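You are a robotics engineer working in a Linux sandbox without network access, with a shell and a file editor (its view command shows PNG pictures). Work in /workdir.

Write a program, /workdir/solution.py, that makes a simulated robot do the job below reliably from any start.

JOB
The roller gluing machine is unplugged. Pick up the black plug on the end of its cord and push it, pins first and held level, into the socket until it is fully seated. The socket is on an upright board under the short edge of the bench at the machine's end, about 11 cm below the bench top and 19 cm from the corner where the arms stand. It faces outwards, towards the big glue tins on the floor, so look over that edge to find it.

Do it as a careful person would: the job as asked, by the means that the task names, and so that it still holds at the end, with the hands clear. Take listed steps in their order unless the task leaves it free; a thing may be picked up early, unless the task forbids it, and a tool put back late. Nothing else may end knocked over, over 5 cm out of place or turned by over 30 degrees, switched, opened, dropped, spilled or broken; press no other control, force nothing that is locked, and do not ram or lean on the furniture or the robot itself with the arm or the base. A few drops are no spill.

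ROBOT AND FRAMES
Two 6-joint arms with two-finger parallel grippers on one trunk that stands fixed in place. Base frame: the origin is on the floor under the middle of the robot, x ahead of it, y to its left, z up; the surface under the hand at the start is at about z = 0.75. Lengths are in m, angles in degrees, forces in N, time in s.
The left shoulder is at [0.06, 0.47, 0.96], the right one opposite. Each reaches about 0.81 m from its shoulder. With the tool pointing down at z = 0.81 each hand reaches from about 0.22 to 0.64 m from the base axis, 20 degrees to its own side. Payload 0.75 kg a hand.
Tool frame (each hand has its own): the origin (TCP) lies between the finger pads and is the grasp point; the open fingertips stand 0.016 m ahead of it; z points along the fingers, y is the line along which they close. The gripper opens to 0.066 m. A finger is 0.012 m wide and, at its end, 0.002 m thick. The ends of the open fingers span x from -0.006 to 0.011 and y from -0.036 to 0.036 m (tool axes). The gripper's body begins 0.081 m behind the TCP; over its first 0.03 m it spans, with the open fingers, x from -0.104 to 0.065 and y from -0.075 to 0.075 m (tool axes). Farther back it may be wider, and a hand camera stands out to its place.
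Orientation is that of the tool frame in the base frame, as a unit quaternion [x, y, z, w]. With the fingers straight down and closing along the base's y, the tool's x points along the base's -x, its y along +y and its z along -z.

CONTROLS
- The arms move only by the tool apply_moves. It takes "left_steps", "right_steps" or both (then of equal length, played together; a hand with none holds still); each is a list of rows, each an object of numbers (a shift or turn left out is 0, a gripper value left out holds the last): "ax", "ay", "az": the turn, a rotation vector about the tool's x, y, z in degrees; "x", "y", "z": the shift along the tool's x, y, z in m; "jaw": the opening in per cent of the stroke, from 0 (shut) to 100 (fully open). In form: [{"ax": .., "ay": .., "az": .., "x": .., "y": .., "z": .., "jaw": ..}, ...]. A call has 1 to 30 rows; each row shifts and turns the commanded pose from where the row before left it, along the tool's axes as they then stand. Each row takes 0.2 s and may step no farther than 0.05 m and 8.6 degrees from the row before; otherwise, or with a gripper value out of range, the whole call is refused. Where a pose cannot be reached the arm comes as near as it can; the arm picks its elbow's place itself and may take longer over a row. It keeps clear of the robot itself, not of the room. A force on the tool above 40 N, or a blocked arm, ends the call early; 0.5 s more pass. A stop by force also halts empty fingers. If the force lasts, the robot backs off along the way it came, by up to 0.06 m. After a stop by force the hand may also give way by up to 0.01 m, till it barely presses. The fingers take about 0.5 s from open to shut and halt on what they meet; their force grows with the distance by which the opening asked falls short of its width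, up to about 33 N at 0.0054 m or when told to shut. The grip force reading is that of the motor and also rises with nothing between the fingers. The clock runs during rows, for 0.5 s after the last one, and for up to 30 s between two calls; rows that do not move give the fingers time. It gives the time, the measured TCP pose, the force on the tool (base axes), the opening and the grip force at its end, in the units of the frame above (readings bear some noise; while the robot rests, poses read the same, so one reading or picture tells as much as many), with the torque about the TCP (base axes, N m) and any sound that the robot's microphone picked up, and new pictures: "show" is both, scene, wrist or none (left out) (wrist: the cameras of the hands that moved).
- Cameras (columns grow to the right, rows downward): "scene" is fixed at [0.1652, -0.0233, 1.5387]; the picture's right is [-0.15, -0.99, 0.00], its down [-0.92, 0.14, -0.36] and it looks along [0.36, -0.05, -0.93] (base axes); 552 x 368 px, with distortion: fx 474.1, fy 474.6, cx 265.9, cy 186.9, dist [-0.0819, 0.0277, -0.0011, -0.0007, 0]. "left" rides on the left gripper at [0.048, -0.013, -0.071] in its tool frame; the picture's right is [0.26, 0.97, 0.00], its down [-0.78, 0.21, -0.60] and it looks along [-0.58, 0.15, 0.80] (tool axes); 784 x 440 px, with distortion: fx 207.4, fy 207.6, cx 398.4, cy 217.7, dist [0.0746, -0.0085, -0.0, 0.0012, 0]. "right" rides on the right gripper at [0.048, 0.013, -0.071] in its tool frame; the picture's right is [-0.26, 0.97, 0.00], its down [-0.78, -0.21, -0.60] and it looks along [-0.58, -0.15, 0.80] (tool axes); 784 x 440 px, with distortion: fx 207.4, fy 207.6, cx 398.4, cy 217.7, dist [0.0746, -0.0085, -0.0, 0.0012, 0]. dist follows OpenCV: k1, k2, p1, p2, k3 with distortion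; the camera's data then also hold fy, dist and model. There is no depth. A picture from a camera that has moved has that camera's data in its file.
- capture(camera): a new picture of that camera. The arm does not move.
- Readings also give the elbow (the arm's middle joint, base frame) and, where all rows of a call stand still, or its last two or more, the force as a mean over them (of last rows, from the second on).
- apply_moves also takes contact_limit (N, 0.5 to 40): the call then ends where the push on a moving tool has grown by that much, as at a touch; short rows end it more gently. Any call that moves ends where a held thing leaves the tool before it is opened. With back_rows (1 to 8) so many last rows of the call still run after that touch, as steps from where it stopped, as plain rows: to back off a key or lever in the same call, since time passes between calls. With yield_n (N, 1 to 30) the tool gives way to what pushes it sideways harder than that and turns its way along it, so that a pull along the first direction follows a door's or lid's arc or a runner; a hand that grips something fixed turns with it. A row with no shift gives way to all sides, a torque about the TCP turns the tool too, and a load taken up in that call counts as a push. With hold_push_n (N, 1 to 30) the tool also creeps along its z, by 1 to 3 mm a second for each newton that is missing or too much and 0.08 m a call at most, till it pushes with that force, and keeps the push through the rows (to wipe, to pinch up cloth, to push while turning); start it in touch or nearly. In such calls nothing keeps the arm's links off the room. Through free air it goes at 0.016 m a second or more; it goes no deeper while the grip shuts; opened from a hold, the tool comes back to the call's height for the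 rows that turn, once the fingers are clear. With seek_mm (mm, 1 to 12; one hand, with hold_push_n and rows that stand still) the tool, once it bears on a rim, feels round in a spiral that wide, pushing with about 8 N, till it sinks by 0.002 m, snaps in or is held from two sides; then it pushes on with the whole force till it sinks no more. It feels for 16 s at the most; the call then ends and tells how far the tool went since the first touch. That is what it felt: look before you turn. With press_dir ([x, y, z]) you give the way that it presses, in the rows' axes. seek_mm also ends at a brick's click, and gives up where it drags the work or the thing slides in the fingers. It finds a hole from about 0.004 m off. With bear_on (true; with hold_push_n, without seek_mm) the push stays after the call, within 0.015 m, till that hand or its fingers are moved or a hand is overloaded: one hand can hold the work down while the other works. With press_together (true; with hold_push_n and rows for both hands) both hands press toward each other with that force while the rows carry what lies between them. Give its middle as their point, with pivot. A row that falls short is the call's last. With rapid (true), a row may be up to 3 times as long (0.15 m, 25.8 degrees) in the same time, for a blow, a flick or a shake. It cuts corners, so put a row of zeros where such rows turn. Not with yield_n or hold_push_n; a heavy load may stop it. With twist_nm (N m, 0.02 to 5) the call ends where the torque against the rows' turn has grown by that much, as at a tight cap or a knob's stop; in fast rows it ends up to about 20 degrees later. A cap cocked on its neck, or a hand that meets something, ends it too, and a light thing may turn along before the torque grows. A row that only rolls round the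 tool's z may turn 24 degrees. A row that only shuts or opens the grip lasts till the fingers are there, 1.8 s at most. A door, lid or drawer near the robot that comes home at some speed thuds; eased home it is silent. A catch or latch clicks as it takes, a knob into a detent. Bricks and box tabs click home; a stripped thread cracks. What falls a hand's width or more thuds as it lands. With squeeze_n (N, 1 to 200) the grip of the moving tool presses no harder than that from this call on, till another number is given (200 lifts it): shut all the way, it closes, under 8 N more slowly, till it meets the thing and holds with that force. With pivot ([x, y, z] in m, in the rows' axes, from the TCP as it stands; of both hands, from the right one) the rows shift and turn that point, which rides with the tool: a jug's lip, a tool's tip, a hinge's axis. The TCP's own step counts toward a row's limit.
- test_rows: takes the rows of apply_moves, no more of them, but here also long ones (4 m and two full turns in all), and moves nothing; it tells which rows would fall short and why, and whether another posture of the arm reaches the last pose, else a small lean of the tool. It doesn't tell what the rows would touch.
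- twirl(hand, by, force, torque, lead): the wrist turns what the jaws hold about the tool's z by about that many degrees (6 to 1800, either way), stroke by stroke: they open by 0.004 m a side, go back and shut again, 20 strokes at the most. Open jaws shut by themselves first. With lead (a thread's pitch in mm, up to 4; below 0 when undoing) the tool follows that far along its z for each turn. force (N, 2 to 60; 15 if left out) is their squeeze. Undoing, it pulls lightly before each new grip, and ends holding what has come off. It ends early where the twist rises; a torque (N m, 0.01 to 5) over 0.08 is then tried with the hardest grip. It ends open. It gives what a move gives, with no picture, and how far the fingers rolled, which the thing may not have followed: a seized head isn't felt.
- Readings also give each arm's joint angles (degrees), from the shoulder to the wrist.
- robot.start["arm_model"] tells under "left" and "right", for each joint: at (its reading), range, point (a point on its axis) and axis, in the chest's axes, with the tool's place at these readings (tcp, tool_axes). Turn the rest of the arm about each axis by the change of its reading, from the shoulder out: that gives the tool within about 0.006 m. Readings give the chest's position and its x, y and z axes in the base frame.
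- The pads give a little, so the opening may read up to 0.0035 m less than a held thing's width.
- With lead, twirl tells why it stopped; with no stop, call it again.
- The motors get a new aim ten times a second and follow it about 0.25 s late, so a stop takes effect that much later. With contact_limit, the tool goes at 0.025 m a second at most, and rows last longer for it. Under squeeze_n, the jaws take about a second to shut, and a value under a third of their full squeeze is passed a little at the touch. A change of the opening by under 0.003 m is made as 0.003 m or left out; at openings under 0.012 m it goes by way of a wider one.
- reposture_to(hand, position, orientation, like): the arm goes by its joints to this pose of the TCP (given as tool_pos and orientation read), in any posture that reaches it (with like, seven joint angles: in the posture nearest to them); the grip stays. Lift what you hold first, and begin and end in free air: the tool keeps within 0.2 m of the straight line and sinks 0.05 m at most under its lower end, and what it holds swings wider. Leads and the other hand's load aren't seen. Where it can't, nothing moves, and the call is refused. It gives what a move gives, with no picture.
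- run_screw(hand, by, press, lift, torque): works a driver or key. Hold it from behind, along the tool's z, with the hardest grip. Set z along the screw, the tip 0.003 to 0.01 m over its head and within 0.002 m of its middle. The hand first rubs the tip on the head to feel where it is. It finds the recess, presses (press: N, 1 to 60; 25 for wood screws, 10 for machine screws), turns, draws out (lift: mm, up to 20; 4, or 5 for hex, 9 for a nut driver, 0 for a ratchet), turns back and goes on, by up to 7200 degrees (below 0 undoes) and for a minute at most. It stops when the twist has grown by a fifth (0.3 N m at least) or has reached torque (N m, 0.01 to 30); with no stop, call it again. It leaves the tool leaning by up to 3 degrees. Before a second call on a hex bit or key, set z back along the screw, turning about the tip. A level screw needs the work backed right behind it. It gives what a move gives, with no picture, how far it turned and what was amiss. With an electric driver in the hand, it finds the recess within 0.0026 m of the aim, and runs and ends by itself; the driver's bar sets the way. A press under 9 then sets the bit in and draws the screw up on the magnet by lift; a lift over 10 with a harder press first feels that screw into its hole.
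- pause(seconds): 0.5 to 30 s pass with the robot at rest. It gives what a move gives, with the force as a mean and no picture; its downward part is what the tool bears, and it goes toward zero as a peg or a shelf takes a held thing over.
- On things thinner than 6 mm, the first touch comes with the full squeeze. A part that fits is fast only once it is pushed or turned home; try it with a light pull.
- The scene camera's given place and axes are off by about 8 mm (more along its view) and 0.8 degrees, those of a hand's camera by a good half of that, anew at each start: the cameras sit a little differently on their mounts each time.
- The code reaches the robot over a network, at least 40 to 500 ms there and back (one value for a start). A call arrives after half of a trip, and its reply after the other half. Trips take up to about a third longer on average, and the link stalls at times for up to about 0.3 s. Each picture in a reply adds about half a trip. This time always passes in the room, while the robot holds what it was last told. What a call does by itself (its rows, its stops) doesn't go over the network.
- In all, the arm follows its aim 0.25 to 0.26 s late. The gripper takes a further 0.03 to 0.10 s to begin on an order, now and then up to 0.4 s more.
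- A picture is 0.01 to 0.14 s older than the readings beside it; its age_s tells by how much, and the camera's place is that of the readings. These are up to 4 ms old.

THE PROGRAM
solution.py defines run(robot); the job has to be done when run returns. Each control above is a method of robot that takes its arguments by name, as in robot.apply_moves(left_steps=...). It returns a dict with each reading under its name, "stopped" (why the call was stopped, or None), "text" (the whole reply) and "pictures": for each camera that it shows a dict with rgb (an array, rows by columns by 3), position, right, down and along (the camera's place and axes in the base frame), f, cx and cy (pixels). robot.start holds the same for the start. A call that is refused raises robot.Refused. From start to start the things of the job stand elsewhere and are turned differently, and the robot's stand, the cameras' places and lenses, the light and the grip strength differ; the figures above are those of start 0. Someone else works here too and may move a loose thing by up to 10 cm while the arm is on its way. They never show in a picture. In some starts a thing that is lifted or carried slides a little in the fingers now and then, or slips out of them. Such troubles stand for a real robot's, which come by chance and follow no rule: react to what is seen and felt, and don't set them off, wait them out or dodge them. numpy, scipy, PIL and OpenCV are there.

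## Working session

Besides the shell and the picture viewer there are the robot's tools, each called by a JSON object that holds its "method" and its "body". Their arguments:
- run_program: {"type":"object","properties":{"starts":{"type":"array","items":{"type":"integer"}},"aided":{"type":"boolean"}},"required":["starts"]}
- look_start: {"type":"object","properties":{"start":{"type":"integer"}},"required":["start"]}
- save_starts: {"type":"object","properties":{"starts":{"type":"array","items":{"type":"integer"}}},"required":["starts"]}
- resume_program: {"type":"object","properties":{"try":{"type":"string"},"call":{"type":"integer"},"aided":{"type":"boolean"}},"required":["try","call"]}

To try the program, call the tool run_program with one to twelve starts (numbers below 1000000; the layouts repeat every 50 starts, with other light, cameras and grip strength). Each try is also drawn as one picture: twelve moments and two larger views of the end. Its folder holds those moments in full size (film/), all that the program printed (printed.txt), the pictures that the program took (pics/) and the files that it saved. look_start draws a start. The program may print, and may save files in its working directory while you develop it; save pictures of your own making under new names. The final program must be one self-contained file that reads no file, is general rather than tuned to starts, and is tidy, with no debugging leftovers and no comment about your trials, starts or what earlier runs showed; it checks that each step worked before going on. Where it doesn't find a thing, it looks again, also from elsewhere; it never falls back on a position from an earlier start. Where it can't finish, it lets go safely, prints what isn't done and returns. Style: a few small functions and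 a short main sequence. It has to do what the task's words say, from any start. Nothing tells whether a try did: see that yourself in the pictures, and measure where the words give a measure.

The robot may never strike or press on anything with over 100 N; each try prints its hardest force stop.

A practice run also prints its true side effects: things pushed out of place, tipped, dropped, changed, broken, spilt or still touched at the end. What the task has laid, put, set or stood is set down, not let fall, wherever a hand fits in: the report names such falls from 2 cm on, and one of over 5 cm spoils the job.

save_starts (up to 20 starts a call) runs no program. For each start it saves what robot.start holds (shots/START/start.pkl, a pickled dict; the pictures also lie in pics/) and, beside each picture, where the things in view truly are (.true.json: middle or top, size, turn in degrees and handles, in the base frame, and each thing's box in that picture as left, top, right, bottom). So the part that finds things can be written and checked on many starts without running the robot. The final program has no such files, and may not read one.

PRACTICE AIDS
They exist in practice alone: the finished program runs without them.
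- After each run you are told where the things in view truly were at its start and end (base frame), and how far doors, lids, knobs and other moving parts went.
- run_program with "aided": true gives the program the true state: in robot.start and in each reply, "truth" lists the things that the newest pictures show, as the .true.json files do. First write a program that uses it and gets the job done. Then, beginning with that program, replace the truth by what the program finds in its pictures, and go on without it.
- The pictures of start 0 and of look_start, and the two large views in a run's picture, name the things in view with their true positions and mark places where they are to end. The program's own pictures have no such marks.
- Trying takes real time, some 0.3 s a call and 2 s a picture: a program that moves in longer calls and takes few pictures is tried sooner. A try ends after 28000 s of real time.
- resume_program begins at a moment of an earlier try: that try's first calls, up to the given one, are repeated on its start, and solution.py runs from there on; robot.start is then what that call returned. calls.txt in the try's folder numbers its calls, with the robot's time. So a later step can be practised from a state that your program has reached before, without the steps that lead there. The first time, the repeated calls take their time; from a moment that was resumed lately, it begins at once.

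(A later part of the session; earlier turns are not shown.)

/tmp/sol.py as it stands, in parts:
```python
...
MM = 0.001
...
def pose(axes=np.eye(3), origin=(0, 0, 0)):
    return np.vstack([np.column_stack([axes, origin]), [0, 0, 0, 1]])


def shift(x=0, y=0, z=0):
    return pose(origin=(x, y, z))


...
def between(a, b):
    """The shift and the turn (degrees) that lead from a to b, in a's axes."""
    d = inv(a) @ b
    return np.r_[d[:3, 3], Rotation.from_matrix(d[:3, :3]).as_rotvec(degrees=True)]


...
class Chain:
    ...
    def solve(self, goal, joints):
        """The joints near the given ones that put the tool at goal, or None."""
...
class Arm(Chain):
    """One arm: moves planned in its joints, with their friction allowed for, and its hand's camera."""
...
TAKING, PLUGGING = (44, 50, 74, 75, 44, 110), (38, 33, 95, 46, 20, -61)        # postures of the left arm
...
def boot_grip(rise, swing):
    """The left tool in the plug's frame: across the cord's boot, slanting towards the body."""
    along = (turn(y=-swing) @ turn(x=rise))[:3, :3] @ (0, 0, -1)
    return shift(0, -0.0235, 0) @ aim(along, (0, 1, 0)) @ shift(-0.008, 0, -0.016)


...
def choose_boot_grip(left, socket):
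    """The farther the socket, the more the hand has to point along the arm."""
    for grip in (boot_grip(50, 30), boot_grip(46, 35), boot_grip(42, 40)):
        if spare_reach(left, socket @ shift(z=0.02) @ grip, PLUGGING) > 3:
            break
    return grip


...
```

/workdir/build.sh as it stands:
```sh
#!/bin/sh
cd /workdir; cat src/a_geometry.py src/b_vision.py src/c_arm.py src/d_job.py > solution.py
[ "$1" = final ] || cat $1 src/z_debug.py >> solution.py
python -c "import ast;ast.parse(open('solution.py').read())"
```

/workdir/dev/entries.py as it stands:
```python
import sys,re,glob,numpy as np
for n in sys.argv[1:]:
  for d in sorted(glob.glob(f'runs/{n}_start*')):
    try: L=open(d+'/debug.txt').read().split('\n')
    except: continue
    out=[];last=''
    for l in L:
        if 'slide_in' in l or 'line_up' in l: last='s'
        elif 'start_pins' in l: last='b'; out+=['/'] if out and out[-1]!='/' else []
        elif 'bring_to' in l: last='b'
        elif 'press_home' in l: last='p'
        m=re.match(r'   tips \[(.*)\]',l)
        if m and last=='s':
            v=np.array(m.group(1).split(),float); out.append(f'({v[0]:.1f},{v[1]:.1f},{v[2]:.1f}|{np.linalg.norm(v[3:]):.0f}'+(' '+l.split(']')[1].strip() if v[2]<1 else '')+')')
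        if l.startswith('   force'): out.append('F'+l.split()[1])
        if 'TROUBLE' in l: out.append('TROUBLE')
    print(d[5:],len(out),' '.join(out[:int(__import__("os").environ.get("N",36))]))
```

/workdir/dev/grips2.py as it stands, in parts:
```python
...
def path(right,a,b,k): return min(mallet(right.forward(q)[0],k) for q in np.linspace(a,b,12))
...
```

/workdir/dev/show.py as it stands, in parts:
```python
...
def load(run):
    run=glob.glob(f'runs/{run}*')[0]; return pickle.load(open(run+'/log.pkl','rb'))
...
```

```bash
cd /workdir && N=60 python dev/entries.py 036 | cut -c1-700
```

```text
036_start109 15 (-1.1,1.1,6.5|0) (-0.6,1.6,3.2|0) (0.4,0.2,-0.7|1 T-1/91) F3 (0.1,0.5,-3.0|1 T-3/91) F5 (0.1,0.9,-4.5|1 T-4/92) F7 (0.1,0.9,-5.4|1 T-5/92) F9 (-0.3,1.2,-6.2|0 T-6/92) F11 (-0.5,1.1,-6.8|1 T-7/91) F13 (0.6,0.9,-9.3|2 T-9/91)
036_start13 15 (-2.3,0.5,6.3|0) (-0.6,0.4,2.0|0) (0.1,1.7,-1.0|0 T-1/90) F3 (0.4,1.3,-2.2|0 T-2/90) F5 (-0.1,0.6,-4.5|2 T-4/91) F7 (0.2,0.6,-5.1|3 T-5/91) F9 (0.5,0.7,-6.3|4 T-6/91) F11 (0.3,0.7,-6.9|3 T-7/90) F13 (0.1,0.7,-9.3|2 T-9/90)
036_start26 17 (-1.4,1.5,8.7|0) (-0.2,0.3,4.3|0) (-2.3,0.1,0.8|0 T1/91) (-1.6,1.5,0.9|0 T1/91) (-0.2,0.8,-0.5|1 T0/91) F3 (-0.3,0.4,-2.6|1 T-2/91) F5 (0.1,0.9,-4.0|1 T-3/91) F7 (0.2,1.0,-5.9|1 T-5/91) F9 (-0.1,1.2,-7.2|2 T-7/89) F11 (0.4,1.5,-8.9|4 T-8/89) F13 (0.5,1.4,-10.7|3 T-10/89)
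036_start29 99 (0.5,1.7,7.2|1) (0.7,0.4,2.7|1) (-0.4,-0.0,-3.1|1 T-3/91) F3 (-0.3,0.3,-3.9|1 T-4/91) F5 (-0.3,0.3,-4.7|1 T-5/91) F7 (-0.1,0.3,-5.2|2 T-5/90) F9 (0.0,0.4,-5.4|3 T-5/90) F11 (0.1,0.5,-6.1|4 T-6/89) F13 (0.2,0.5,-6.3|6 T-6/87) F15 (0.3,0.5,-6.2|6 T-6/87) F18 (0.3,0.6,-6.1|6 T-6/87) F-3 (0.2,0.5,-4.8|6 T-5/89) F-6 (4.6,2.8,4.1|4) / (-0.4,0.6,8.9|1) (-0.3,0.5,3.3|1) (-1.1,-0.4,0.5|1 T1/90) F3 (-0.8,-0.3,-1.2|2 T-1/89) F5 (-0.7,0.2,-1.6|3 T-2/89) F7 (-0.5,0.5,-1.9|3 T-2/88) / (-0.0,2.7,9.2|5) (-1.1,0.2,3.7|5) (-1.1,2.5,2.0|7) (0.7,-0.2,0.8|6 T1/85) (1.2,-1.4,-0.1|6 T0/85) (1.0,-0.7,0.7|6 T0/85) F3 (-0.5,-0.5,-1.2|6 T-1/85) F5 (0.1,0.2,-3.0|7 T-3/84) F7 (0.1,0.3,-3.7|8 T-4/83) F9 (0
036_start3 17 TROUBLE / (0.4,0.8,8.6|1) (0.5,0.8,4.0|1) (0.4,-1.1,-0.0|1 T-1/91) F3 (-0.4,-0.3,-1.4|1 T-2/91) F5 (-0.3,0.2,-2.7|1 T-4/91) F7 (-0.2,0.3,-4.2|1 T-5/91) F9 (-0.0,0.4,-5.5|1 T-6/91) F11 (0.1,0.5,-6.1|1 T-7/91) F13 (0.2,0.6,-9.3|1 T-10/91)
036_start4 33 TROUBLE TROUBLE / (1.1,1.0,8.6|0) (-1.4,1.1,6.6|0) (-2.6,2.5,5.1|1) (1.6,0.3,2.2|4) (-0.5,1.6,-0.2|4 T0/93) F3 (-2.8,3.0,0.2|3 T0/93) F5 (-2.9,3.1,0.1|2 T0/91) F7 (-2.7,3.4,-0.2|3 T0/88) / (-1.2,2.2,9.2|0) (0.3,0.2,5.1|0) (-1.6,2.1,2.1|0) (-0.7,1.2,0.3|1 T-1/90) F3 (-0.4,1.1,-0.2|1 T-2/90) F5 (-0.5,1.2,-0.6|1 T-2/90) F7 (-0.4,0.2,-3.2|1 T-4/89) F9 (-0.5,0.3,-5.5|2 T-7/90) F11 (-0.2,0.6,-7.0|2 T-8/91) F13 (-0.0,0.4,-8.2|3 T-9/91) F15 (0.2,0.6,-9.7|3 T-10/90)
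036_start8 17 TROUBLE / (-2.3,3.0,8.2|0) (-0.5,1.5,3.3|2) (-1.4,0.9,-0.1|1 T-1/91) F3 (-0.9,0.1,-1.0|1 T-2/91) F5 (-0.4,0.6,-3.0|3 T-4/89) F7 (-0.2,0.8,-4.6|2 T-6/90) F9 (0.1,0.8,-6.4|2 T-7/91) F11 (0.2,0.8,-7.9|2 T-9/91) F13 (0.2,0.9,-10.0|1 T-11/91)
036_start9 188 (-1.0,2.8,7.0|0) (1.4,-0.8,3.9|1) (-0.6,0.9,2.3|1) (-0.1,1.3,-0.3|1 T-1/91) F3 (-0.0,1.1,-1.2|1 T-2/91) F5 (-1.2,0.2,-4.4|3 T-5/91) F7 (-0.1,0.5,-5.2|4 T-6/91) F9 (0.1,0.2,-5.4|5 T-6/91) F11 (0.3,0.1,-5.6|6 T-6/90) F13 (0.5,0.1,-5.5|6 T-6/89) F15 (0.8,0.0,-5.5|7 T-6/89) F18 (0.9,0.1,-5.5|7 T-6/89) F-3 (0.7,-0.0,-5.8|7 T-6/89) F-6 (0.7,-0.2,-5.6|7 T-6/90) F-9 (0.6,-0.2,-5.7|7 T-6/90) F-12 (16.1,-0.1,11.7|4) / (-3.0,2.3,7.3|1) (-2.5,0.9,3.2|1) (-2.0,0.7,2.3|1) (0.0,0.1,-0.4|1 T-1/90) F3 (0.2,0.2,-0.9|3 T-2/91) F5 (0.5,0.1,-1.1|3 T-2/91) F7 (0.4,-0.0,-1.0|3 T-2/92) / (2.0,1.2,6.3|1) (2.0,-1.3,2.1|2) (2.3,0.2,1.4|3) (0.9,1.5,0.5|3 T0/90) F3 (0.8,1.4,0.2|3 T-1/90) F5 (0.8,1.4,0.2|3
```

```bash
cd /workdir && for r in 036_start9 036_start29; do echo == $r; grep "start_pins.* left p\|^   tips\|^   force" runs/$r/debug.txt | sed 's/fetch_and_start>start_pins>//' | cut -c1-200 | head -52; done
```

```text
== 036_start9
  c36 go>reach>lead_to left p[498.2  24.3 844.7] q[ 41.8  39.5  87.6  72.   12.3 -81.7] lag[-0.2 -2.   0.6  1.6 -0.5 -2.2] w9.7 F[ 13.7 -10.6 -10.7] {'stride': 0.02}
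  c38 go>reach>lead_to left p[502.7  44.1 722.5] q[  38.9   54.7   84.6  106.1   16.2 -120.5] lag[-0.3  0.7 -0.6 -0.6  0.4  0.2] w9.7 F[-8.7  6.   9.4] {'stride': 0.015}
   tips [-18.  -43.5  59.9  -1.1   0.1   4.2] T59/92
  c40 go>reach>lead_to left p[514.1  11.8 692.5] q[  41.9   62.9   73.8  109.5   11.6 -123.6] lag[-0.2  0.6 -0.4  0.2  0.1 -0.7] w9.7 F[-6.2  8.1 10.5] {'stride': 0.015}
   tips [ -3.8 -11.7  28.7   0.5  -0.8   1.2] T28/91
  c42 go>reach>lead_to left p[517.5  -2.7 682.9] q[  42.7   66.3   68.9  108.    11.1 -121.6] lag[-0.   0.3  0.3  2.8  0.  -3.2] w9.7 F[-6.4  8.3 12. ] {'stride': 0.015}
   tips [-0.5 -2.9 13.7 -0.3  0.   0.4] T13/91
  c44 line_up>go>reach>lead_to left p[516.6  -9.1 677.8] q[  43.4   67.7   67.   108.3   10.4 -121.5] lag[ 0.1  0.2  0.1  0.8 -0.3 -1. ] w9.7 F[-6.3  8.7 11.6] {'stride': 0.01}
   tips [-1.   2.8  7.  -0.2 -0.   0.1] T6/91
  c46 line_up>go>reach>lead_to left p[518.7 -12.5 680.7] q[  43.7   67.8   66.2  108.2    9.7 -121. ] lag[ 0.2  0.1  0.2  0.7 -0.1 -1. ] w9.7 F[-2.7  6.   9.5] {'stride': 0.01}
   tips [ 1.4 -0.8  3.9 -0.6 -0.7 -0.3] T3/92
  c48 line_up>go>reach>lead_to left p[517.2 -13.8 679.3] q[  43.9   68.    65.9  106.     9.6 -118.4] lag[ 0.2  0.4  0.1  2.7 -0.2 -3.3] w9.7 F[-5.4  9.7 12.3] {'stride': 0.01}
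   tips [-0.6  0.9  2.3 -0.5 -0.5 -0. ] T1/91
  c50 line_up>go>reach>lead_to left p[517.7 -15.7 678.6] q[  44.    68.4   65.1  103.3    9.2 -115.7] lag[ 0.3  0.4  0.   0.6 -0.1 -1.1] w9.7 F[-5.5 10.  12. ] {'stride': 0.01}
   tips [-0.1  1.3 -0.3 -0.5 -0.7 -0.1] T-1/91
  c52 slide_in>urge>press left p[517.4 -16.9 678.9] q[  44.2   68.4   64.9  101.8    9.  -114.6] lag[ 0.6  0.   0.2  1.   0.4 -1.1] w9.7 F[0.1 7.1 5.7] {'rest': 2}
   force 3
   tips [-0.   1.1 -1.2 -0.4 -0.4 -0.3] T-2/91
  c54 slide_in>urge>press left p[515.  -19.8 679.6] q[  44.4   68.4   64.7   99.9    9.1 -112.4] lag[ 0.9 -0.   0.1  2.1  0.4 -2.4] w9.7 F[-1.7  9.6  7.7] {'rest': 2}
   force 5
   tips [-1.2  0.2 -4.4 -0.2 -2.5 -0.3] T-5/91
  c56 slide_in>urge>press left p[514.5 -20.7 679. ] q[  44.3   68.6   64.2   96.5   10.  -109.9] lag[ 1.1  1.2  0.1  2.4  0.8 -3.1] w9.7 F[-2.8 10.8 14.6] {'rest': 2}
   force 7
   tips [-0.1  0.5 -5.2 -0.4 -4.2 -0.3] T-6/91
  c58 slide_in>urge>press left p[513.8 -20.7 678.9] q[  43.8   68.8   64.    94.9   11.6 -110.7] lag[ 1.5  1.2 -0.2 -0.2  0.9 -0.2] w9.5 F[-3.5 12.  15.2] {'rest': 2}
   force 9
   tips [ 0.1  0.2 -5.4 -0.2 -5.3 -0.8] T-6/91
  c60 slide_in>urge>press left p[513.3 -20.6 678.8] q[  43.2   69.    63.5   91.6   13.8 -110.1] lag[ 1.8  0.9 -0.1  1.2  1.3 -1.9] w9.4 F[-2.9 14.  12.8] {'rest': 2}
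   force 11
   tips [ 0.3  0.1 -5.6  0.5 -5.9 -0.8] T-6/90
  c62 slide_in>urge>press left p[513.3 -20.4 678.6] q[  42.7   69.3   62.9   88.7   15.6 -110. ] lag[ 2.3  0.6  0.2  0.8  1.1 -1.4] w9.5 F[-4.3 17.9 15.2] {'rest': 2}
   force 13
   tips [ 0.5  0.1 -5.5  1.1 -6.2 -1. ] T-6/89
  c64 slide_in>urge>press left p[513.1 -20.5 678.8] q[  42.6   69.3   62.8   88.2   15.8 -110.8] lag[ 2.6  0.6  0.5 -1.   1.5 -0.4] w9.6 F[ 2.1 14.2 11.1] {'rest': 2}
   force 15
   tips [ 0.8  0.  -5.5  1.2 -6.7 -1.2] T-6/89
  c66 slide_in>urge>press left p[512.9 -20.2 678.6] q[  42.5   69.3   62.5   85.2   16.1 -109.4] lag[ 3.1  0.6  0.7  0.3  1.7 -2. ] w9.6 F[ 3.1 14.8  9.7] {'rest': 2}
   force 18
   tips [ 0.9  0.1 -5.5  1.4 -6.9 -1.4] T-6/89
  c68 slide_in>urge>press left p[512.3 -19.7 678.3] q[  42.1   69.5   62.    82.7   17.6 -108.7] lag[-0.7 -0.   0.1  0.7 -0.1 -2. ] w9.7 F[-3.6 -3.5 -1. ] {'rest': 2}
   force -3
   tips [ 0.7 -0.  -5.8  1.  -6.6 -1.4] T-6/89
  c70 slide_in>urge>press left p[511.9 -18.6 677.9] q[  42.    69.5   62.    81.7   18.1 -109. ] lag[-1.3 -0.2 -0.3 -0.6  0.3 -1. ] w9.7 F[-2.5 -7.  -4.5] {'rest': 2}
   force -6
   tips [ 0.7 -0.2 -5.6 -0.1 -6.6 -1.7] T-6/90
  c72 slide_in>urge>press left p[511.8 -18.3 677.8] q[  41.9   69.5   61.9   79.9   18.1 -108.5] lag[-1.9 -0.5 -0.2 -0.2  0.3 -1.7] w9.9 F[ -0.8 -10.8  -7.2] {'rest': 2}
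   force -9
   tips [ 0.6 -0.2 -5.7 -0.1 -6.5 -1.8] T-6/90
  c74 slide_in>urge>press left p[529.7  -1.6 677.7] q[  39.7   69.7   61.2   77.1   18.7 -108.3] lag[-0.3 -1.   0.2  0.9 -0.1 -1.4] w9.4 F[-8.1  4.2  1.8] {'rest': 2}
   force -12
   tips [16.1 -0.1 11.7  0.8  0.  -4.2] T11/89
  c76 go>reach>lead_to left p[516.2   3.1 675.9] q[  39.6   68.2   64.2   77.    20.9 -105.9] lag[-0.4 -2.2  0.7  0.7  0.4 -1. ] w9.4 F[ 12.4 -11.5 -17. ] {'stride': 0.01}
== 036_start29
  c34 go>reach>lead_to left p[549.9  48.5 845.2] q[ 38.2  42.5  80.9  46.2  11.3 -49.7] lag[-0.2 -2.3  0.1 -1.6 -0.4  0.7] w9.5 F[ 15.8  -9.1 -11.1] {'stride': 0.02}
  c36 go>reach>lead_to left p[547.4  66.5 725.9] q[  34.1   57.    77.9   88.    17.7 -101.7] lag[-0.2  0.8 -0.8 -0.4  0.  -0.1] w9.4 F[-9.9  6.   9.5] {'stride': 0.015}
   tips [ 15.1 -41.6  65.    4.1  -4.6   3.2] T64/85
  c38 go>reach>lead_to left p[533.7  33.2 697.3] q[  36.6   63.5   73.1  102.2   20.5 -117.2] lag[-0.   0.7 -0.7  0.1  0.3 -0.6] w9.4 F[-9.2  7.7 10.2] {'stride': 0.015}
   tips [ -0.7 -14.1  28.4   1.1  -0.9   1.4] T28/89
  c40 go>reach>lead_to left p[533.7  18.9 685.4] q[  37.6   66.9   68.9  103.6   20.7 -118.3] lag[-0.   0.4 -0.3  1.2  0.2 -1.6] w9.4 F[-9.9  8.8 11.6] {'stride': 0.015}
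   tips [-1.4 -2.3 13.9 -0.1 -0.8  0.8] T13/90
  c42 line_up>go>reach>lead_to left p[534.9  12.4 681.4] q[  38.    68.4   66.7  103.2   20.4 -118.1] lag[-0.   0.4 -0.3 -0.1 -0.3 -0.2] w9.4 F[-8.4  8.7 10.6] {'stride': 0.01}
   tips [ 0.5  1.7  7.2  0.1 -0.6  0.2] T7/90
  c44 line_up>go>reach>lead_to left p[535.1   8.  682.5] q[  38.4   68.7   65.9  103.3   20.3 -117.9] lag[-0.1  0.3 -0.1 -0.3  0.3 -0.1] w9.4 F[-10.8   9.2  11.5] {'stride': 0.01}
   tips [ 0.7  0.4  2.7 -0.3 -1.  -0.1] T2/90
  c46 line_up>go>reach>lead_to left p[534.6   3.  682.9] q[  38.6   69.3   64.7  102.    20.7 -116.5] lag[ 0.   0.2  0.1  0.9 -0.1 -1.3] w9.4 F[-10.8  10.   11.3] {'stride': 0.01}
   tips [-0.4 -0.  -3.1 -0.9 -0.  -0.1] T-3/91
  c48 slide_in>urge>press left p[534.6   2.2 682.7] q[  38.7   69.4   64.4  101.2   20.4 -115.1] lag[ 0.5  0.4  0.2  0.5 -0.3 -1.2] w9.5 F[-4.7  8.   8.5] {'rest': 2}
   force 3
   tips [-0.3  0.3 -3.9 -0.8 -0.8 -0.1] T-4/91
  c50 slide_in>urge>press left p[534.1   1.2 682.8] q[  38.8   69.4   64.3  101.2   20.3 -115. ] lag[ 0.7  0.5 -0.1 -0.6  0.  -0.2] w9.5 F[-3.6  9.4  9.4] {'rest': 2}
   force 5
   tips [-0.3  0.3 -4.7 -0.8 -1.  -0.4] T-5/91
  c52 slide_in>urge>press left p[533.6   0.7 682.8] q[  38.9   69.4   64.4  101.3   20.3 -115.1] lag[ 1.1  0.6 -0.2 -0.9  0.2  0.2] w9.5 F[-2.6 10.2  9.4] {'rest': 2}
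   force 7
   tips [-0.1  0.3 -5.2 -0.3 -2.1 -0.4] T-5/90
  c54 slide_in>urge>press left p[533.4   0.2 683.1] q[  38.9   69.4   64.2  100.7   20.2 -114.8] lag[ 1.4  0.6 -0.1 -0.1  0.5 -0.7] w9.5 F[-6.2 13.1 11.4] {'rest': 2}
   force 9
   tips [ 0.   0.4 -5.4  0.4 -2.7 -0.4] T-5/90
  c56 slide_in>urge>press left p[532.6  -1.5 683.8] q[  39.1   69.4   64.   100.1   20.3 -114.5] lag[ 1.5  0.6 -0.  -0.2  0.8 -0.8] w9.5 F[-6.4 14.5 12.1] {'rest': 2}
   force 11
   tips [ 0.1  0.5 -6.1  1.6 -4.1 -0.3] T-6/89
  c58 slide_in>urge>press left p[532.5  -2.4 684.5] q[  39.1   69.4   63.9  100.    20.5 -115.2] lag[ 2.   0.5 -0.1 -0.8  0.8 -0.2] w9.5 F[ 2.2 11.2  8. ] {'rest': 2}
   force 13
   tips [ 0.2  0.5 -6.3  3.2 -5.1 -0.3] T-6/87
  c60 slide_in>urge>press left p[532.4  -2.4 684.6] q[  39.1   69.4   64.1  101.    20.4 -116.7] lag[ 2.3  0.6 -0.2 -1.1  1.2 -0.3] w9.5 F[5.1 9.5 5.8] {'rest': 2}
   force 15
   tips [ 0.3  0.5 -6.2  3.5 -5.4 -0.3] T-6/87
  c62 slide_in>urge>press left p[532.3  -2.4 684.6] q[  39.1   69.4   64.1  101.6   20.7 -117.9] lag[ 2.8  0.5 -0.2 -1.2  1.2 -0.3] w9.6 F[8.8 9.6 3.5] {'rest': 2}
   force 18
   tips [ 0.3  0.6 -6.1  3.5 -5.4 -0.4] T-6/87
  c64 slide_in>urge>press left p[532.3   0.  683.7] q[  38.7   69.4   64.3  101.    21.4 -117.8] lag[-0.7  0.1  0.2  0.2  0.2 -1.6] w9.6 F[ 6.8 -9.3 -5.4] {'rest': 2}
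   force -3
   tips [ 0.2  0.5 -4.8  2.  -5.2 -0.8] T-5/89
  c66 slide_in>urge>press left p[537.    9.2 681.2] q[  37.6   69.4   64.7   99.9   22.  -118.2] lag[-0.4 -0.1 -0.1 -0.1 -0.1 -0.5] w9.5 F[ 4.5 -5.5 -4.2] {'rest': 2}
   force -6
   tips [ 4.6  2.8  4.1  1.1 -3.7 -1.7] T4/90
  c68 go>reach>lead_to left p[533.7  20.6 683.5] q[  35.8   68.4   66.8   97.8   26.  -117.6] lag[-0.3 -2.3  0.3  0.1  0.1 -0.7] w9.5 F[ 14.2 -12.  -15.7] {'stride': 0.01}
  c69 go>reach>lead_to left p[536.3  67.9 722.4] q[  30.7   59.3   78.3   96.5   31.  -120.9] lag[-0.2 -2.2  0.5  0.1  0.2 -0.5] w9.5 F[ 13.2  -9.8 -16. ] {'stride': 0.015}
   tips [ -1.6 -38.1  63.9  -0.3   0.4   0.7] T62/91
  c71 go>reach>lead_to left p[535.6  32.1 699.6] q[  34.5   65.2   70.1   96.2   27.6 -117.2] lag[-0.2  0.3 -0.1 -0.1 -0.1 -0.5] w9.5 F[-12.6  10.3   9.4] {'stride': 0.015}
   tips [  0.6 -16.   26.1   0.3  -0.2  -0.1] T26/91
  c73 go>reach>lead_to left p[535.1  20.4 688.3] q[  35.5   68.    66.4   95.6   26.8 -115.2] lag[-0.1  0.4 -0.2  0.6 -0.2 -0.9] w9.5 F[-13.    9.8  10.4] {'stride': 0.015}
   tips [-0.3 -2.7 16.   2.2 -0.5  0.7] T16/88
  c75 line_up>go>reach>lead_to left p[535.   15.1 683.2] q[  35.9   69.5   65.4  100.1   27.  -119.1] lag[-0.   0.3 -0.1  0.   0.2 -0.2] w9.5 F[-11.1   9.8  10.5] {'stride': 0.01}
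   tips [-0.4  0.6  8.9  0.5 -0.3  0.1] T9/90
```

```bash
cd /workdir && for r in 036_start9 036_start29 036_start109 036_start26; do echo == $r; grep "^   pads\|^   tips\|^   force\|^   track\|^   held" runs/$r/debug.txt | awk '{printf "%s%s", $0, ($1=="tips"||$1=="held"?"\n":"")}' | cut -c1-200 | head -18; done; cat dev/edge.py | head -60
```

```text
== 036_start9
   held [ 0.8  0.4 -2.3  0.5 -2.6 -1.1]
   pads 0.8 [-0.1 -0.1 -0.2 -0.5 -0.2  0.3]   tips [-18.  -43.5  59.9  -1.1   0.1   4.2] T59/92
   pads 0.84 [-0.1 -0.1 -0.1  0.2 -0.  -0.3]   tips [ -3.8 -11.7  28.7   0.5  -0.8   1.2] T28/91
   pads 0.86 [-0.1 -0.1 -0.1  0.2  0.   0.3]   tips [-0.5 -2.9 13.7 -0.3  0.   0.4] T13/91
   pads 0.86 [-0.  -0.1  0.  -0.1  0.   0.1]   track 0.81 [ 0.5 -0.6 -0.2 -0.   0.  -0. ]   tips [-1.   2.8  7.  -0.2 -0.   0.1] T6/91
   pads 0.87 [-0.  -0.   0.  -0.1 -0.  -0.1]   track 0.79 [ 0.9 -0.   0.3  0.1  0.  -0. ]   tips [ 1.4 -0.8  3.9 -0.6 -0.7 -0.3] T3/92
   pads 0.86 [ 0.  -0.1  0.  -0.1 -0.  -0.1]   track 0.81 [-0.2  0.1  0.4  0.1  0.1  0.1]   tips [-0.6  0.9  2.3 -0.5 -0.5 -0. ] T1/91
   pads 0.87 [ 0.  -0.  -0.  -0.  -0.   0.1]   track 0.78 [0.4 0.3 0.8 0.1 0.  0. ]   tips [-0.1  1.3 -0.3 -0.5 -0.7 -0.1] T-1/91
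   force 3   pads 0.86 [-0.   0.   0.1  0.  -0.1  0. ]   track 0.79 [-0.4 -0.2 -0.4 -0.1 -0.   0. ]   tips [-0.   1.1 -1.2 -0.4 -0.4 -0.3] T-2/91
   force 5   pads 0.85 [ 0.1  0.  -0.2  0.1  0.3 -2.3]   track 0.81 [ 0.4  0.   0.4 -0.  -0.   0. ]   tips [-1.2  0.2 -4.4 -0.2 -2.5 -0.3] T-5/91
   force 7   pads 0.82 [ 0.   0.2  0.1 -0.3 -0.2 -2.8]   track 0.81 [-0.6  0.3 -0.5 -0.  -0.   0. ]   tips [-0.1  0.5 -5.2 -0.4 -4.2 -0.3] T-6/91
   force 9   pads 0.85 [ 0.   0.  -0.   0.3 -0.2 -3.5]   track 0.81 [-0.3  0.4  0.1  0.   0.   0. ]   tips [ 0.1  0.2 -5.4 -0.2 -5.3 -0.8] T-6/91
   force 11   pads 0.85 [ 0.  -0.   0.   0.9 -0.1 -3.4]   track 0.81 [-0.6  0.5  0.4  0.   0.   0. ]   tips [ 0.3  0.1 -5.6  0.5 -5.9 -0.8] T-6/90
   force 13   pads 0.83 [-0.  -0.  -0.   0.6 -0.5 -2.7]   track 0.82 [-0.2  0.6  0.3  0.   0.   0. ]   tips [ 0.5  0.1 -5.5  1.1 -6.2 -1. ] T-6/89
   force 15   pads 0.8 [-0.  -0.  -0.  -0.1 -0.7 -1.7]   track 0.82 [-0.2 -0.1  0.   0.   0.   0. ]   tips [ 0.8  0.  -5.5  1.2 -6.7 -1.2] T-6/89
   force 18   pads 0.75 [-0.1  0.1 -0.1 -0.2 -0.7 -1.3]   track 0.82 [-0.2  0.2  0.3  0.   0.   0. ]   tips [ 0.9  0.1 -5.5  1.4 -6.9 -1.4] T-6/89
   force -3   pads 0.78 [-0.   0.2  0.1 -0.3 -0.6 -1.5]   track 0.82 [-0.9  0.3  0.3  0.   0.   0. ]   tips [ 0.7 -0.  -5.8  1.  -6.6 -1.4] T-6/89
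   force -6   pads 0.76 [-0.1  0.2  0.  -1.4 -0.8 -1.1]   track 0.83 [-0.4  0.1  0.2  0.   0.   0. ]   tips [ 0.7 -0.2 -5.6 -0.1 -6.6 -1.7] T-6/90
== 036_start29
   held [-0.6 -1.2 -1.   0.6 -1.3  0.4]
   pads 0.74 [-0.2  0.2  0.1 -0.4 -0.6 -4.2]   tips [ 15.1 -41.6  65.    4.1  -4.6   3.2] T64/85
   pads 0.83 [-0.1  0.1  0.   0.1  0.1 -0.8]   tips [ -0.7 -14.1  28.4   1.1  -0.9   1.4] T28/89
   pads 0.84 [-0.1  0.1  0.1  0.   0.1 -0.5]   tips [-1.4 -2.3 13.9 -0.1 -0.8  0.8] T13/90
   pads 0.84 [-0.1  0.1  0.1  0.1  0.  -0.2]   track 0.84 [-0.6  0.2  0.3  0.   0.   0. ]   tips [ 0.5  1.7  7.2  0.1 -0.6  0.2] T7/90
   pads 0.83 [-0.   0.  -0.   0.   0.1 -0.6]   track 0.82 [ 0.   0.3 -0.1  0.  -0.  -0. ]   tips [ 0.7  0.4  2.7 -0.3 -1.  -0.1] T2/90
   pads 0.8 [-0.1  0.2  0.2 -0.2 -0.   0.4]   track 0.81 [-0.4  0.   0.3  0.   0.   0.1]   tips [-0.4 -0.  -3.1 -0.9 -0.  -0.1] T-3/91
   force 3   pads 0.81 [ 0.   0.1 -0.  -0.1  0.3 -0.4]   track 0.81 [ 0.4 -0.  -0.1 -0.  -0.   0. ]   tips [-0.3  0.3 -3.9 -0.8 -0.8 -0.1] T-4/91
   force 5   pads 0.81 [ 0.   0.1 -0.  -0.1  0.2 -0.2]   track 0.81 [-0.3 -0.1 -0.2 -0.  -0.   0. ]   tips [-0.3  0.3 -4.7 -0.8 -1.  -0.4] T-5/91
   force 7   pads 0.8 [ 0.   0.1  0.   0.5  0.2 -0.9]   track 0.82 [-0.   0.3  0.2  0.   0.  -0. ]   tips [-0.1  0.3 -5.2 -0.3 -2.1 -0.4] T-5/90
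   force 9   pads 0.81 [-0.  -0.  -0.   0.5  0.1 -1. ]   track 0.82 [-0.2  0.1 -0.   0.   0.  -0. ]   tips [ 0.   0.4 -5.4  0.4 -2.7 -0.4] T-5/90
   force 11   pads 0.81 [ 0.  -0.   0.1  1.1  0.2 -1.9]   track 0.81 [-0.2 -0.  -0.3 -0.  -0.   0. ]   tips [ 0.1  0.5 -6.1  1.6 -4.1 -0.3] T-6/89
   force 13   pads 0.8 [-0.1 -0.1  0.   1.7 -0.2 -1.5]   track 0.82 [ 0.1  0.1  0.1  0.  -0.  -0. ]   tips [ 0.2  0.5 -6.3  3.2 -5.1 -0.3] T-6/87
   force 15   pads 0.81 [-0.1 -0.  -0.1  0.4 -0.3 -0.6]   track 0.82 [-0.  -0.1 -0.  -0.  -0.   0. ]   tips [ 0.3  0.5 -6.2  3.5 -5.4 -0.3] T-6/87
   force 18   pads 0.81 [-0.1  0.   0.   0.2 -0.2 -0.4]   track 0.81 [-0.1 -0.1 -0.1 -0.  -0.  -0. ]   tips [ 0.3  0.6 -6.1  3.5 -5.4 -0.4] T-6/87
   force -3   pads 0.8 [-0.   0.2 -0.1 -1.7 -0.1 -0.4]   track 0.81 [0.3 0.2 0.2 0.  0.  0. ]   tips [ 0.2  0.5 -4.8  2.  -5.2 -0.8] T-5/89
   force -6   pads 0.83 [ 0.   0.2 -0.  -1.6  0.2  1.2]   track 0.83 [ 0.5 -0.5 -0.3  0.  -0.  -0. ]   tips [ 4.6  2.8  4.1  1.1 -3.7 -1.7] T4/90
   pads 0.84 [ 0.   0.   0.1 -0.   0.1  0.3]   tips [ -1.6 -38.1  63.9  -0.3   0.4   0.7] T62/91
== 036_start109
   held [-0.1  0.9 -1.5 -0.9 -1.5 -1.4]
   pads 0.81 [-0.1 -0.   0.1 -1.1 -0.3 -0.2]   tips [-11.6 -44.2  59.4   0.8  -1.4   3.8] T59/90
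   pads 0.83 [-0.  -0.1  0.   0.1  0.   0.2]   tips [ -4.6 -12.   30.2   1.    0.1   1.3] T30/90
   pads 0.85 [-0.  -0.  -0.  -0.1  0.  -0.3]   tips [-2.5 -3.5 12.8  0.1 -0.1  0.3] T13/91
   pads 0.85 [-0.  -0.1 -0.   0.  -0.   0.3]   track 0.79 [ 0.7  0.5  0.4  0.   0.  -0. ]   tips [-1.1  1.1  6.5 -0.1  0.1  0.2] T6/91
   pads 0.85 [ 0.  -0.   0.  -0.1  0.  -0.1]   track 0.79 [ 0.4  0.4  0.5 -0.  -0.1  0. ]   tips [-0.6  1.6  3.2 -0.2 -0.   0.1] T2/91
   pads 0.83 [ 0.   0.   0.1  0.  -0.  -0.1]   track 0.77 [ 0.5 -0.3  1.4  0.1  0.   0. ]   tips [ 0.4  0.2 -0.7 -0.4 -0.5 -0.2] T-1/91
   force 3   pads 0.85 [ 0.   0.1  0.1 -0.1  0.1 -0.1]   track 0.77 [ 0.3 -0.8 -0.2  0.  -0.  -0. ]   tips [ 0.1  0.5 -3.  -0.4 -0.4 -0.5] T-3/91
   force 5   pads 0.84 [ 0.   0.   0.  -0.4  0.1 -0.4]   track 0.79 [-0.   0.4  0.2  0.   0.   0. ]   tips [ 0.1  0.9 -4.5 -0.8 -0.9 -0.5] T-4/92
   force 7   pads 0.83 [-0.   0.1  0.   0.2 -0.2  0. ]   track 0.78 [ 0.1 -0.2 -0.1  0.  -0.   0. ]   tips [ 0.1  0.9 -5.4 -0.9 -0.9 -0.3] T-5/92
   force 9   pads 0.83 [ 0.   0.  -0.1  0.5 -0.   0.4]   track 0.79 [-0.6  0.5  0.2  0.  -0.   0. ]   tips [-0.3  1.2 -6.2 -0.3 -0.3  0.2] T-6/92
   force 11   pads 0.82 [ 0.  -0.  -0.   0.4  0.   0. ]   track 0.78 [0.1 0.3 0.5 0.  0.  0.1]   tips [-0.5  1.1 -6.8  0.1 -0.5  0.4] T-7/91
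   force 13   pads 0.81 [ 0.1  0.1  0.1 -0.2  0.1 -1.8]   track 0.78 [-0.  -0.2 -0.7 -0.  -0.  -0. ]   tips [ 0.6  0.9 -9.3  0.  -2.   0.1] T-9/91
   tips 0.73 [  0.2   1.1 -10.5  -0.8   0.2   2.6] T-9/92
   tips 0.75 [ -0.1   0.7 -11.4  -1.2   0.1   2.1] T-9/92
   tips 0.74 [  0.3   0.3 -15.2  -0.9   0.4   1.3] T-12/91
   tips 0.74 [  0.3   0.2 -14.5  -0.6   0.3   1.2] T-12/91
   tips 0.76 [  0.4   0.2 -15.8  -0.9   0.2   0.8] T-13/91
== 036_start26
   held [-0.3  1.6 -1.1  0.1 -6.6  0.1]
   pads 0.66 [-0.1  0.1 -0.1 -0.9 -0.2 -0.8]   tips [ -6.7 -34.3  64.4   1.9  -0.1   2.6] T65/89
   pads 0.69 [-0.  -0.  -0.  -0.  -0.  -0.4]   tips [ -0.2 -14.1  29.5   1.4  -0.    0.7] T31/90
   pads 0.69 [-0.  -0.   0.1 -0.1 -0.   0.2]   tips [-2.1 -4.2 15.1 -0.1  0.1  0.6] T16/91
   pads 0.71 [ 0.  -0.1  0.1 -0.1  0.   0.3]   track 0.8 [-0.   0.   0.2 -0.   0.   0. ]   tips [-1.4  1.5  8.7 -0.1  0.2  0.4] T9/91
   pads 0.7 [ 0.  -0.1  0.  -0.1  0.1 -0.3]   track 0.81 [-0.1  0.  -0.1 -0.  -0.   0. ]   tips [-0.2  0.3  4.3  0.  -0.4  0. ] T5/91
   pads 0.72 [-0.  -0.1 -0.  -0.1  0.1 -0.1]   track 0.77 [-0.1  0.1  0.2  0.   0.  -0. ]   tips [-2.3  0.1  0.8 -0.2 -0.   0.2] T1/91
   pads 0.73 [-0.  -0.1 -0.  -0.1  0.  -0.2]   track 0.76 [ 0.1  0.   0.  -0.  -0.  -0. ]   tips [-1.6  1.5  0.9 -0.2 -0.2 -0. ] T1/91
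   pads 0.72 [-0.  -0.1  0.  -0.2  0.  -0.2]   track 0.75 [ 0.2 -0.1 -0.  -0.  -0.  -0. ]   tips [-0.2  0.8 -0.5 -0.3 -0.3 -0.3] T0/91
   force 3   pads 0.74 [-0.  -0.1  0.   0.   0.1 -0.5]   track 0.77 [-0.4  0.1  0.2 -0.  -0.   0. ]   tips [-0.3  0.4 -2.6 -0.3 -0.5 -0.7] T-2/91
   force 5   pads 0.74 [ 0.  -0.1  0.  -0.   0.1 -0.2]   track 0.78 [ 0.  -0.1 -0.  -0.  -0.   0. ]   tips [ 0.1  0.9 -4.  -0.3 -0.6 -0.7] T-3/91
   force 7   pads 0.74 [-0.  -0.1  0.1  0.1 -0.  -0.5]   track 0.78 [-0.2 -0.1  0.2  0.  -0.  -0. ]   tips [ 0.2  1.  -5.9  0.  -1.  -0.4] T-5/91
   force 9   pads 0.72 [ 0.1 -0.2  0.   1.7  0.3 -1.4]   track 0.79 [ 0.   0.   0.1 -0.  -0.1  0. ]   tips [-0.1  1.2 -7.2  1.3 -1.9  0.1] T-7/89
   force 11   pads 0.71 [ 0.2 -0.   0.   1.4  0.6 -2.4]   track 0.79 [-0.3  0.2  0.4 -0.  -0.   0. ]   tips [ 0.4  1.5 -8.9  2.2 -3.   0.3] T-8/89
   force 13   pads 0.73 [ 0.1 -0.2 -0.   0.7  0.2 -1.1]   track 0.79 [-0.3  0.2  0.4 -0.  -0.   0.1]   tips [  0.5   1.4 -10.7   2.   -2.3   0.4] T-10/89
   tips 0.72 [  1.3   1.4 -12.5   0.3  -2.3   0. ] T-10/90
   tips 0.64 [  1.8   1.2 -12.5   0.2  -2.7  -0.3] T-10/90
   tips 0.75 [ -0.    0.  -19.4  -0.7   0.6   0.8] T-19/90
import sys; sys.argv=sys.argv[:1]; __name__='x'
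exec(open('dev/hand.py').read()); exec(open('src/d_job.py').read())
np.set_printoptions(precision=0,suppress=True,linewidth=200)
def gap(T,H):   # T tool in socket frame
    P=carry(T,H[0])/MM; up=-P[:,1]; out=P[:,2]
    slab=np.where((out<0)&(up<110)&(up>60),np.maximum(out,np.maximum(up-110,60-up)),np.hypot(np.maximum(out,0),np.maximum(np.maximum(up-110,60-up),0)))
    board=np.where(up<70,out+9.5,99); d=np.minimum(slab,board); d[H[0][:,2]>-0.02]=99
    return d.min(),H[1][d.argmin()]
shut,opened,boot=hand('left',0.0),hand('left',0.033),hand('left',0.005)
for g in ((50,30),(46,35),(42,40)):
    G=boot_grip(*g); print(g,'boot at 8 mm depth',gap(shift(z=0.023)@G,boot),'jaw45',gap(shift(z=0.023)@G,hand('left',0.015)))
    for phi in (0,15,30,45,60,90):
        for sgn in (1,):
            R=aim(G[:3,2],(0,0,1)); Rb=aim(G[:3,2],(0,1,0)); full=between(R,Rb)[5]
            T=R@turn(z=np.sign(full)*phi)@shift(0.002,0,-0.016)
            print('   phi',phi,'of',round(full),'push %.0f %s'%gap(shift(z=0.024)@T,shut),'| tilted %.0f %s'%gap(shift(z=0.024)@T@turn(x=4,y=-3.5),shut),'| look %.0f %s'%gap(shift(z=0.037)@T,opened))
print()
for g,f in (((42,40),(-5,-6.4,26.6,3.3,-3.4,-1.2)),((42,40),(-7.7,-4.6,25.3,3.7,-2.7,-.2)),((42,40),(-3.3,-11.3,29.2,3.1,-3.4,-1.3)),((42,40),(-7.9,-11.1,27.4,3.8,-2.9,-1.1)),((42,40),(2.2,-14.9,24.4,2.1,-3,-1.4)),((46,35),(5.2,-8.6,24.5,-1.2,-.1,-1.2)),((42,40),(1.1,-3.1,21.7,.5,.4,.8))):
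    G=boot_grip(*g); T=moved(np.eye(4),np.array(f)*(MM,MM,MM,1,1,1))@aim(G[:3,2],(0,0,1))@shift(0.002,0,-0.016)
    print(g,f,gap(T,shut))
```

```bash
cd /workdir && for r in 036_start9 036_start29 036_start109 034_start79; do grep -m1 "find_socket>best" runs/$r/debug.txt | cut -c1-120;  grep -m3 "start_pins>sight>follow socket" runs/$r/debug.txt | cut -c1-130 | tail -1; done; cat dev/hand.py | head -50; ls dev; cat dev/sweep.py | head -40
```

```text
c3 t7 #1 find_socket>best socket 0.85 at [500.4 -57.1 642.7] [-112.2  -87.  -107.2] d [ 0.6 -2.3  3.2 -1.   5.1 -2.9] (0
c43 t70 #25 fetch_and_start>start_pins>sight>follow socket 0.79 at [518.9 -54.9 637.8] [-63.3 -86.2 -56.8] d [ 0.9  0.1  0.4  0.4 
c3 t8 #1 find_socket>best socket 0.89 at [554.1 -32.2 647.7] [160.  -88.4 156.4] d [ 1.4  5.  -8.7 -1.5 -3.6  0.6] (0.1s
c41 t83 #24 fetch_and_start>start_pins>sight>follow socket 0.84 at [539.7 -35.1 646. ] [140.6 -87.3 138.1] d [ 0.3  0.1  0.1  0.3 
c3 t8 #1 find_socket>best socket 0.87 at [500.6 -55.7 643. ] [-101.8  -87.   -96.6] d [ 0.8 -2.6  4.7 -0.5  5.3 -3. ] (0
c43 t82 #24 fetch_and_start>start_pins>sight>follow socket 0.82 at [519.6 -51.9 637.1] [-59.4 -86.4 -52.6] d [ 2.7 -0.5  2.1  0.1 
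c3 t8 #1 find_socket>best socket 0.86 at [552.1 -33.7 647.1] [144.2 -88.3 140.9] d [ 0.1 -0.4  0.9 -1.4 -3.3  1.1] (0.1s
c38 t75 #24 fetch_and_start>start_pins>sight>follow socket 0.80 at [538.1 -35.1 644.1] [144.1 -87.2 141. ] d [-0.4  0.   1.3 -0.3 
exec(open('dev/tools.py').read())
from scipy.spatial import cKDTree
def frustum(a,b):
    a=np.array(a);b=np.array(b);P=[]
    for t in np.linspace(0,1,int(abs(a[4]-b[4])/0.004)+2):
        x0,x1,y0,y1,z=a+(b-a)*t
        X,Y=np.meshgrid(np.linspace(x0,x1,int(abs(x1-x0)/0.004)+2),np.linspace(y0,y1,int(abs(y1-y0)/0.004)+2))
        P.append(np.c_[X.ravel(),Y.ravel(),np.full(X.size,z)])
    return np.vstack(P)
def box(x0,x1,y0,y1,z0,z1): return frustum((x0,x1,y0,y1,z0),(x0,x1,y0,y1,z1))
def hand(h,w):
    parts={}
    for s in (1,-1):
        parts[f'f{s}']=np.vstack([frustum((-0.0022,0.008,s*w,s*(w+0.002),0.016),(-0.018,0.018,s*(w+0.004),s*(w+0.02),-0.03)),frustum((-0.018,0.018,s*(w+0.004),s*(w+0.02),-0.03),(-0.03,0.026,s*(w+0.005),s*(w+0.028),-0.07)),box(-0.018,0.018,s*(w+0.005),s*(w+0.028),-0.07,-0.095)])
    parts['rail']=box(-0.022,0.022,-0.075,0.075,-0.081,-0.12)
    parts['motor']=box(-0.025,0.025,-0.025,0.025,-0.12,-0.22)
    c=-0.013 if h=='left' else 0.013
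    parts['cube']=np.vstack([box(0.04,0.065,c-0.012,c+0.012,-0.067,-0.092),box(0.02,0.05,c-0.004,c+0.004,-0.085,-0.10)])
    parts['housing']=np.vstack([box(-0.104,-0.05,-0.025,0.025,-0.095,-0.15),box(-0.06,-0.02,-0.018,0.018,-0.11,-0.15)])
    return np.vstack(list(parts.values())),np.concatenate([[k]*len(v) for k,v in parts.items()])
def clear(L,TL,R,TR,skip=0.0):
    ka=L[0][:,2]<-skip; kb=R[0][:,2]<-skip
    d,i=cKDTree(carry(TR,R[0][kb])).query(carry(TL,L[0][ka])); j=d.argmin()
    return round(d[j]*1000),L[1][ka][j],R[1][kb][i[j]]
def GR(lam,cam,y=0.004): return shift(0,y,-0.006)@turn(x=-lam)@aim((0,0,-1),(0,cam,0))@shift(-0.003,0,-0.016)
def GL(e,A):
    E,a=np.radians([e,A]); return shift(0,-0.0235,0)@aim((np.cos(E)*np.sin(a),np.sin(E),-np.cos(E)*np.cos(a)),(0,1,0))@shift(-0.0079,0,-0.016)
if __name__=='__main__':
    print(GR(20,1)[:3,2])
    L=hand('left',0.014); R=hand('right',0.018); Ro=hand('right',0.026)
    for e,A in ((30,43),(35,43),(45,30),(55,30),(55,43),(35,60),(45,20)):
        print(e,A,' | '.join('%2d %-7s %-7s %2d'%(*clear(L,GL(e,A),R,GR(lam,cam),0.02),clear(L,GL(e,A),Ro,GR(lam,cam),-1)[0]) for lam in (0,15,30) for cam in (1,-1)))
arm.py
base.py
brief.sh
calib2.py
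crop.py
depth.py
e10.py
e11.py
e12.py
e13.py
e2.py
e3.py
e4.py
e5.py
e6.py
e7.py
e8.py
e9.py
edge.py
edge2.py
entries.py
geom.py
grips.py
grips2.py
hand.py
hsearch.py
insp2.py
kin.py
lags.py
meet.py
meet2.py
mont.py
mounts.pkl
offer.py
reach.py
reach2.py
reach3.py
release.py
shapefit.py
show.py
socktrack.py
spots.py
stiff.py
survey.py
survey2.py
sweep.py
takes.py
tipshow.py
tools.py
track.py
zoom.py
import sys,numpy as np
sys.path.insert(0,'/tmp'); from sol import *
from scipy.spatial import cKDTree
np.set_printoptions(precision=1,suppress=True,linewidth=200)
def fill(P,n=4000):
    rng=np.random.default_rng(0); w=rng.dirichlet(np.full(len(P),0.15),n); return np.vstack([P,w@P])
def sdf(p):  # plug body, own frame
    q=np.abs(p)-np.array([12,14,6])*MM; return np.linalg.norm(np.maximum(q,0),axis=1)+np.minimum(q.max(1),0)-0.006
def sdb(p):
    return np.hypot(np.hypot(p[:,0],p[:,2])-0,np.maximum(0,np.abs(p[:,1]+0.04)-0.02))-0.0055
for g in ((50,30),(46,35),(42,40)):
    G=boot_grip(*g); T=aim(G[:3,2],(0,1,1))@shift(0.002,0,-0.016)
    print(g,'closing axis',T[:3,1])
    for k in (6,10,14,18,22):
        out=[]
        for w in (66,56,46,36,26,16,6):
            P=carry(shift(z=0.012+k*MM)@T,np.vstack([fill(f) for f in fingers(w*MM,16,-30)]))
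            out.append(min(sdf(P).min(),sdb(P).min())/MM)
        print('  gap',k,np.array(out))
```

```bash
cd /workdir && ./build.sh final && cp solution.py /tmp/sol.py && ./build.sh && ls shots | head -3 && cat > dev/far.py <<'EOF'
import sys,pickle,numpy as np
sys.path.insert(0,'/tmp'); from sol import *
np.set_printoptions(precision=1,suppress=True,linewidth=200)
class R: pass
def arm(n):
    r=R(); r.start=pickle.load(open(f'shots/{n}/start.pkl','rb')); return Arm(r,'left')
def sock(p,e): return pose(Rotation.from_euler('ZXY',e,degrees=True).as_matrix(),np.array(p)*MM)
for n,first,near in ((9,sock((500.4,-57.1,642.7),(-112.2,-87,-107.2)),sock((518.9,-54.9,637.8),(-63.3,-86.2,-56.8))),(29,sock((554.1,-32.2,647.7),(160,-88.4,156.4)),sock((539.7,-35.1,646),(140.6,-87.3,138.1)))):
    L=arm(n); print(n,'range',L.high, 'chosen',between(np.eye(4),choose_boot_grip(L,first))[:3]*1000,choose_boot_grip(L,first)[:3,2]*10)
    for rise in (50,46,42,38):
        row=[]
        for swing in (30,35,40,45,50,55):
            g=boot_grip(rise,swing)
            q=L.solve(near@shift(z=0.021)@g,np.array(PLUGGING,float)); q1=L.solve(first@shift(z=0.02)@g,np.array(PLUGGING,float))
            row.append(f"{q[1]:5.1f} j5 {q[4]:4.0f} ({q1[1]:5.1f})" if q is not None and q1 is not None else ' '*21)
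        print(rise,' | '.join(row))
    print([ (g,boot_grip(*g)[:3,2]*10) for g in ((50,30),(46,35),(42,40))])
EOF
python dev/far.py
```

```text
0
1
10
9 range [175.  70. 178. 175. 126. 175.] chosen [ -4.2 -40.2   5. ] [ 4.8  6.7 -5.7]
50  72.0 j5   21 ( 68.4) |  71.2 j5   18 ( 67.8) |  70.8 j5   15 ( 67.5) |  70.6 j5   14 ( 67.4) |  70.7 j5   14 ( 67.5) |  71.0 j5  -16 ( 67.8)
46  71.1 j5   17 ( 68.0) |  70.4 j5   12 ( 67.4) |  69.9 j5    9 ( 67.1) |  69.7 j5    6 ( 66.9) |  69.8 j5   -8 ( 67.1) |  70.2 j5  -11 ( 67.4)
42  70.8 j5   15 ( 68.0) |  70.0 j5   10 ( 67.4) |  69.6 j5    5 ( 67.1) |  69.4 j5    1 ( 67.0) |  69.5 j5   -4 ( 67.1) |  69.9 j5   -9 ( 67.5)
38  70.9 j5   16 ( 68.4) |  70.1 j5   12 ( 67.8) |  69.7 j5    9 ( 67.5) |  69.5 j5    7 ( 67.4) |  69.7 j5    9 ( 67.5) |  70.0 j5  -12 ( 67.9)
[((50, 30), array([ 3.2,  7.7, -5.6])), ((46, 35), array([ 4. ,  7.2, -5.7])), ((42, 40), array([ 4.8,  6.7, -5.7]))]
29 range [175.  70. 178. 175. 126. 175.] chosen [ -4.2 -40.2   5. ] [ 4.8  6.7 -5.7]
50  70.5 j5   21 ( 71.9) |  69.8 j5   18 ( 71.2) |  69.4 j5   15 ( 70.9) |  69.3 j5   15 ( 70.8) |  69.5 j5   16 ( 71.1) |  69.9 j5   18 ( 71.7)
46  69.6 j5   16 ( 70.8) |  68.9 j5   12 ( 70.2) |  68.5 j5    9 ( 69.8) |  68.4 j5    7 ( 69.8) |  68.6 j5    9 ( 70.0) |  69.0 j5  -13 ( 70.6)
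42  69.2 j5   14 ( 70.3) |  68.5 j5    9 ( 69.7) |  68.1 j5    5 ( 69.3) |  68.0 j5   -0 ( 69.3) |  68.2 j5   -5 ( 69.5) |  68.6 j5  -10 ( 70.1)
38  69.3 j5   16 ( 70.3) |  68.6 j5   11 ( 69.6) |  68.2 j5    8 ( 69.3) |  68.1 j5    6 ( 69.2) |  68.2 j5   -8 ( 69.5) |  68.6 j5  -12 ( 70.0)
[((50, 30), array([ 3.2,  7.7, -5.6])), ((46, 35), array([ 4. ,  7.2, -5.7])), ((42, 40), array([ 4.8,  6.7, -5.7]))]
```

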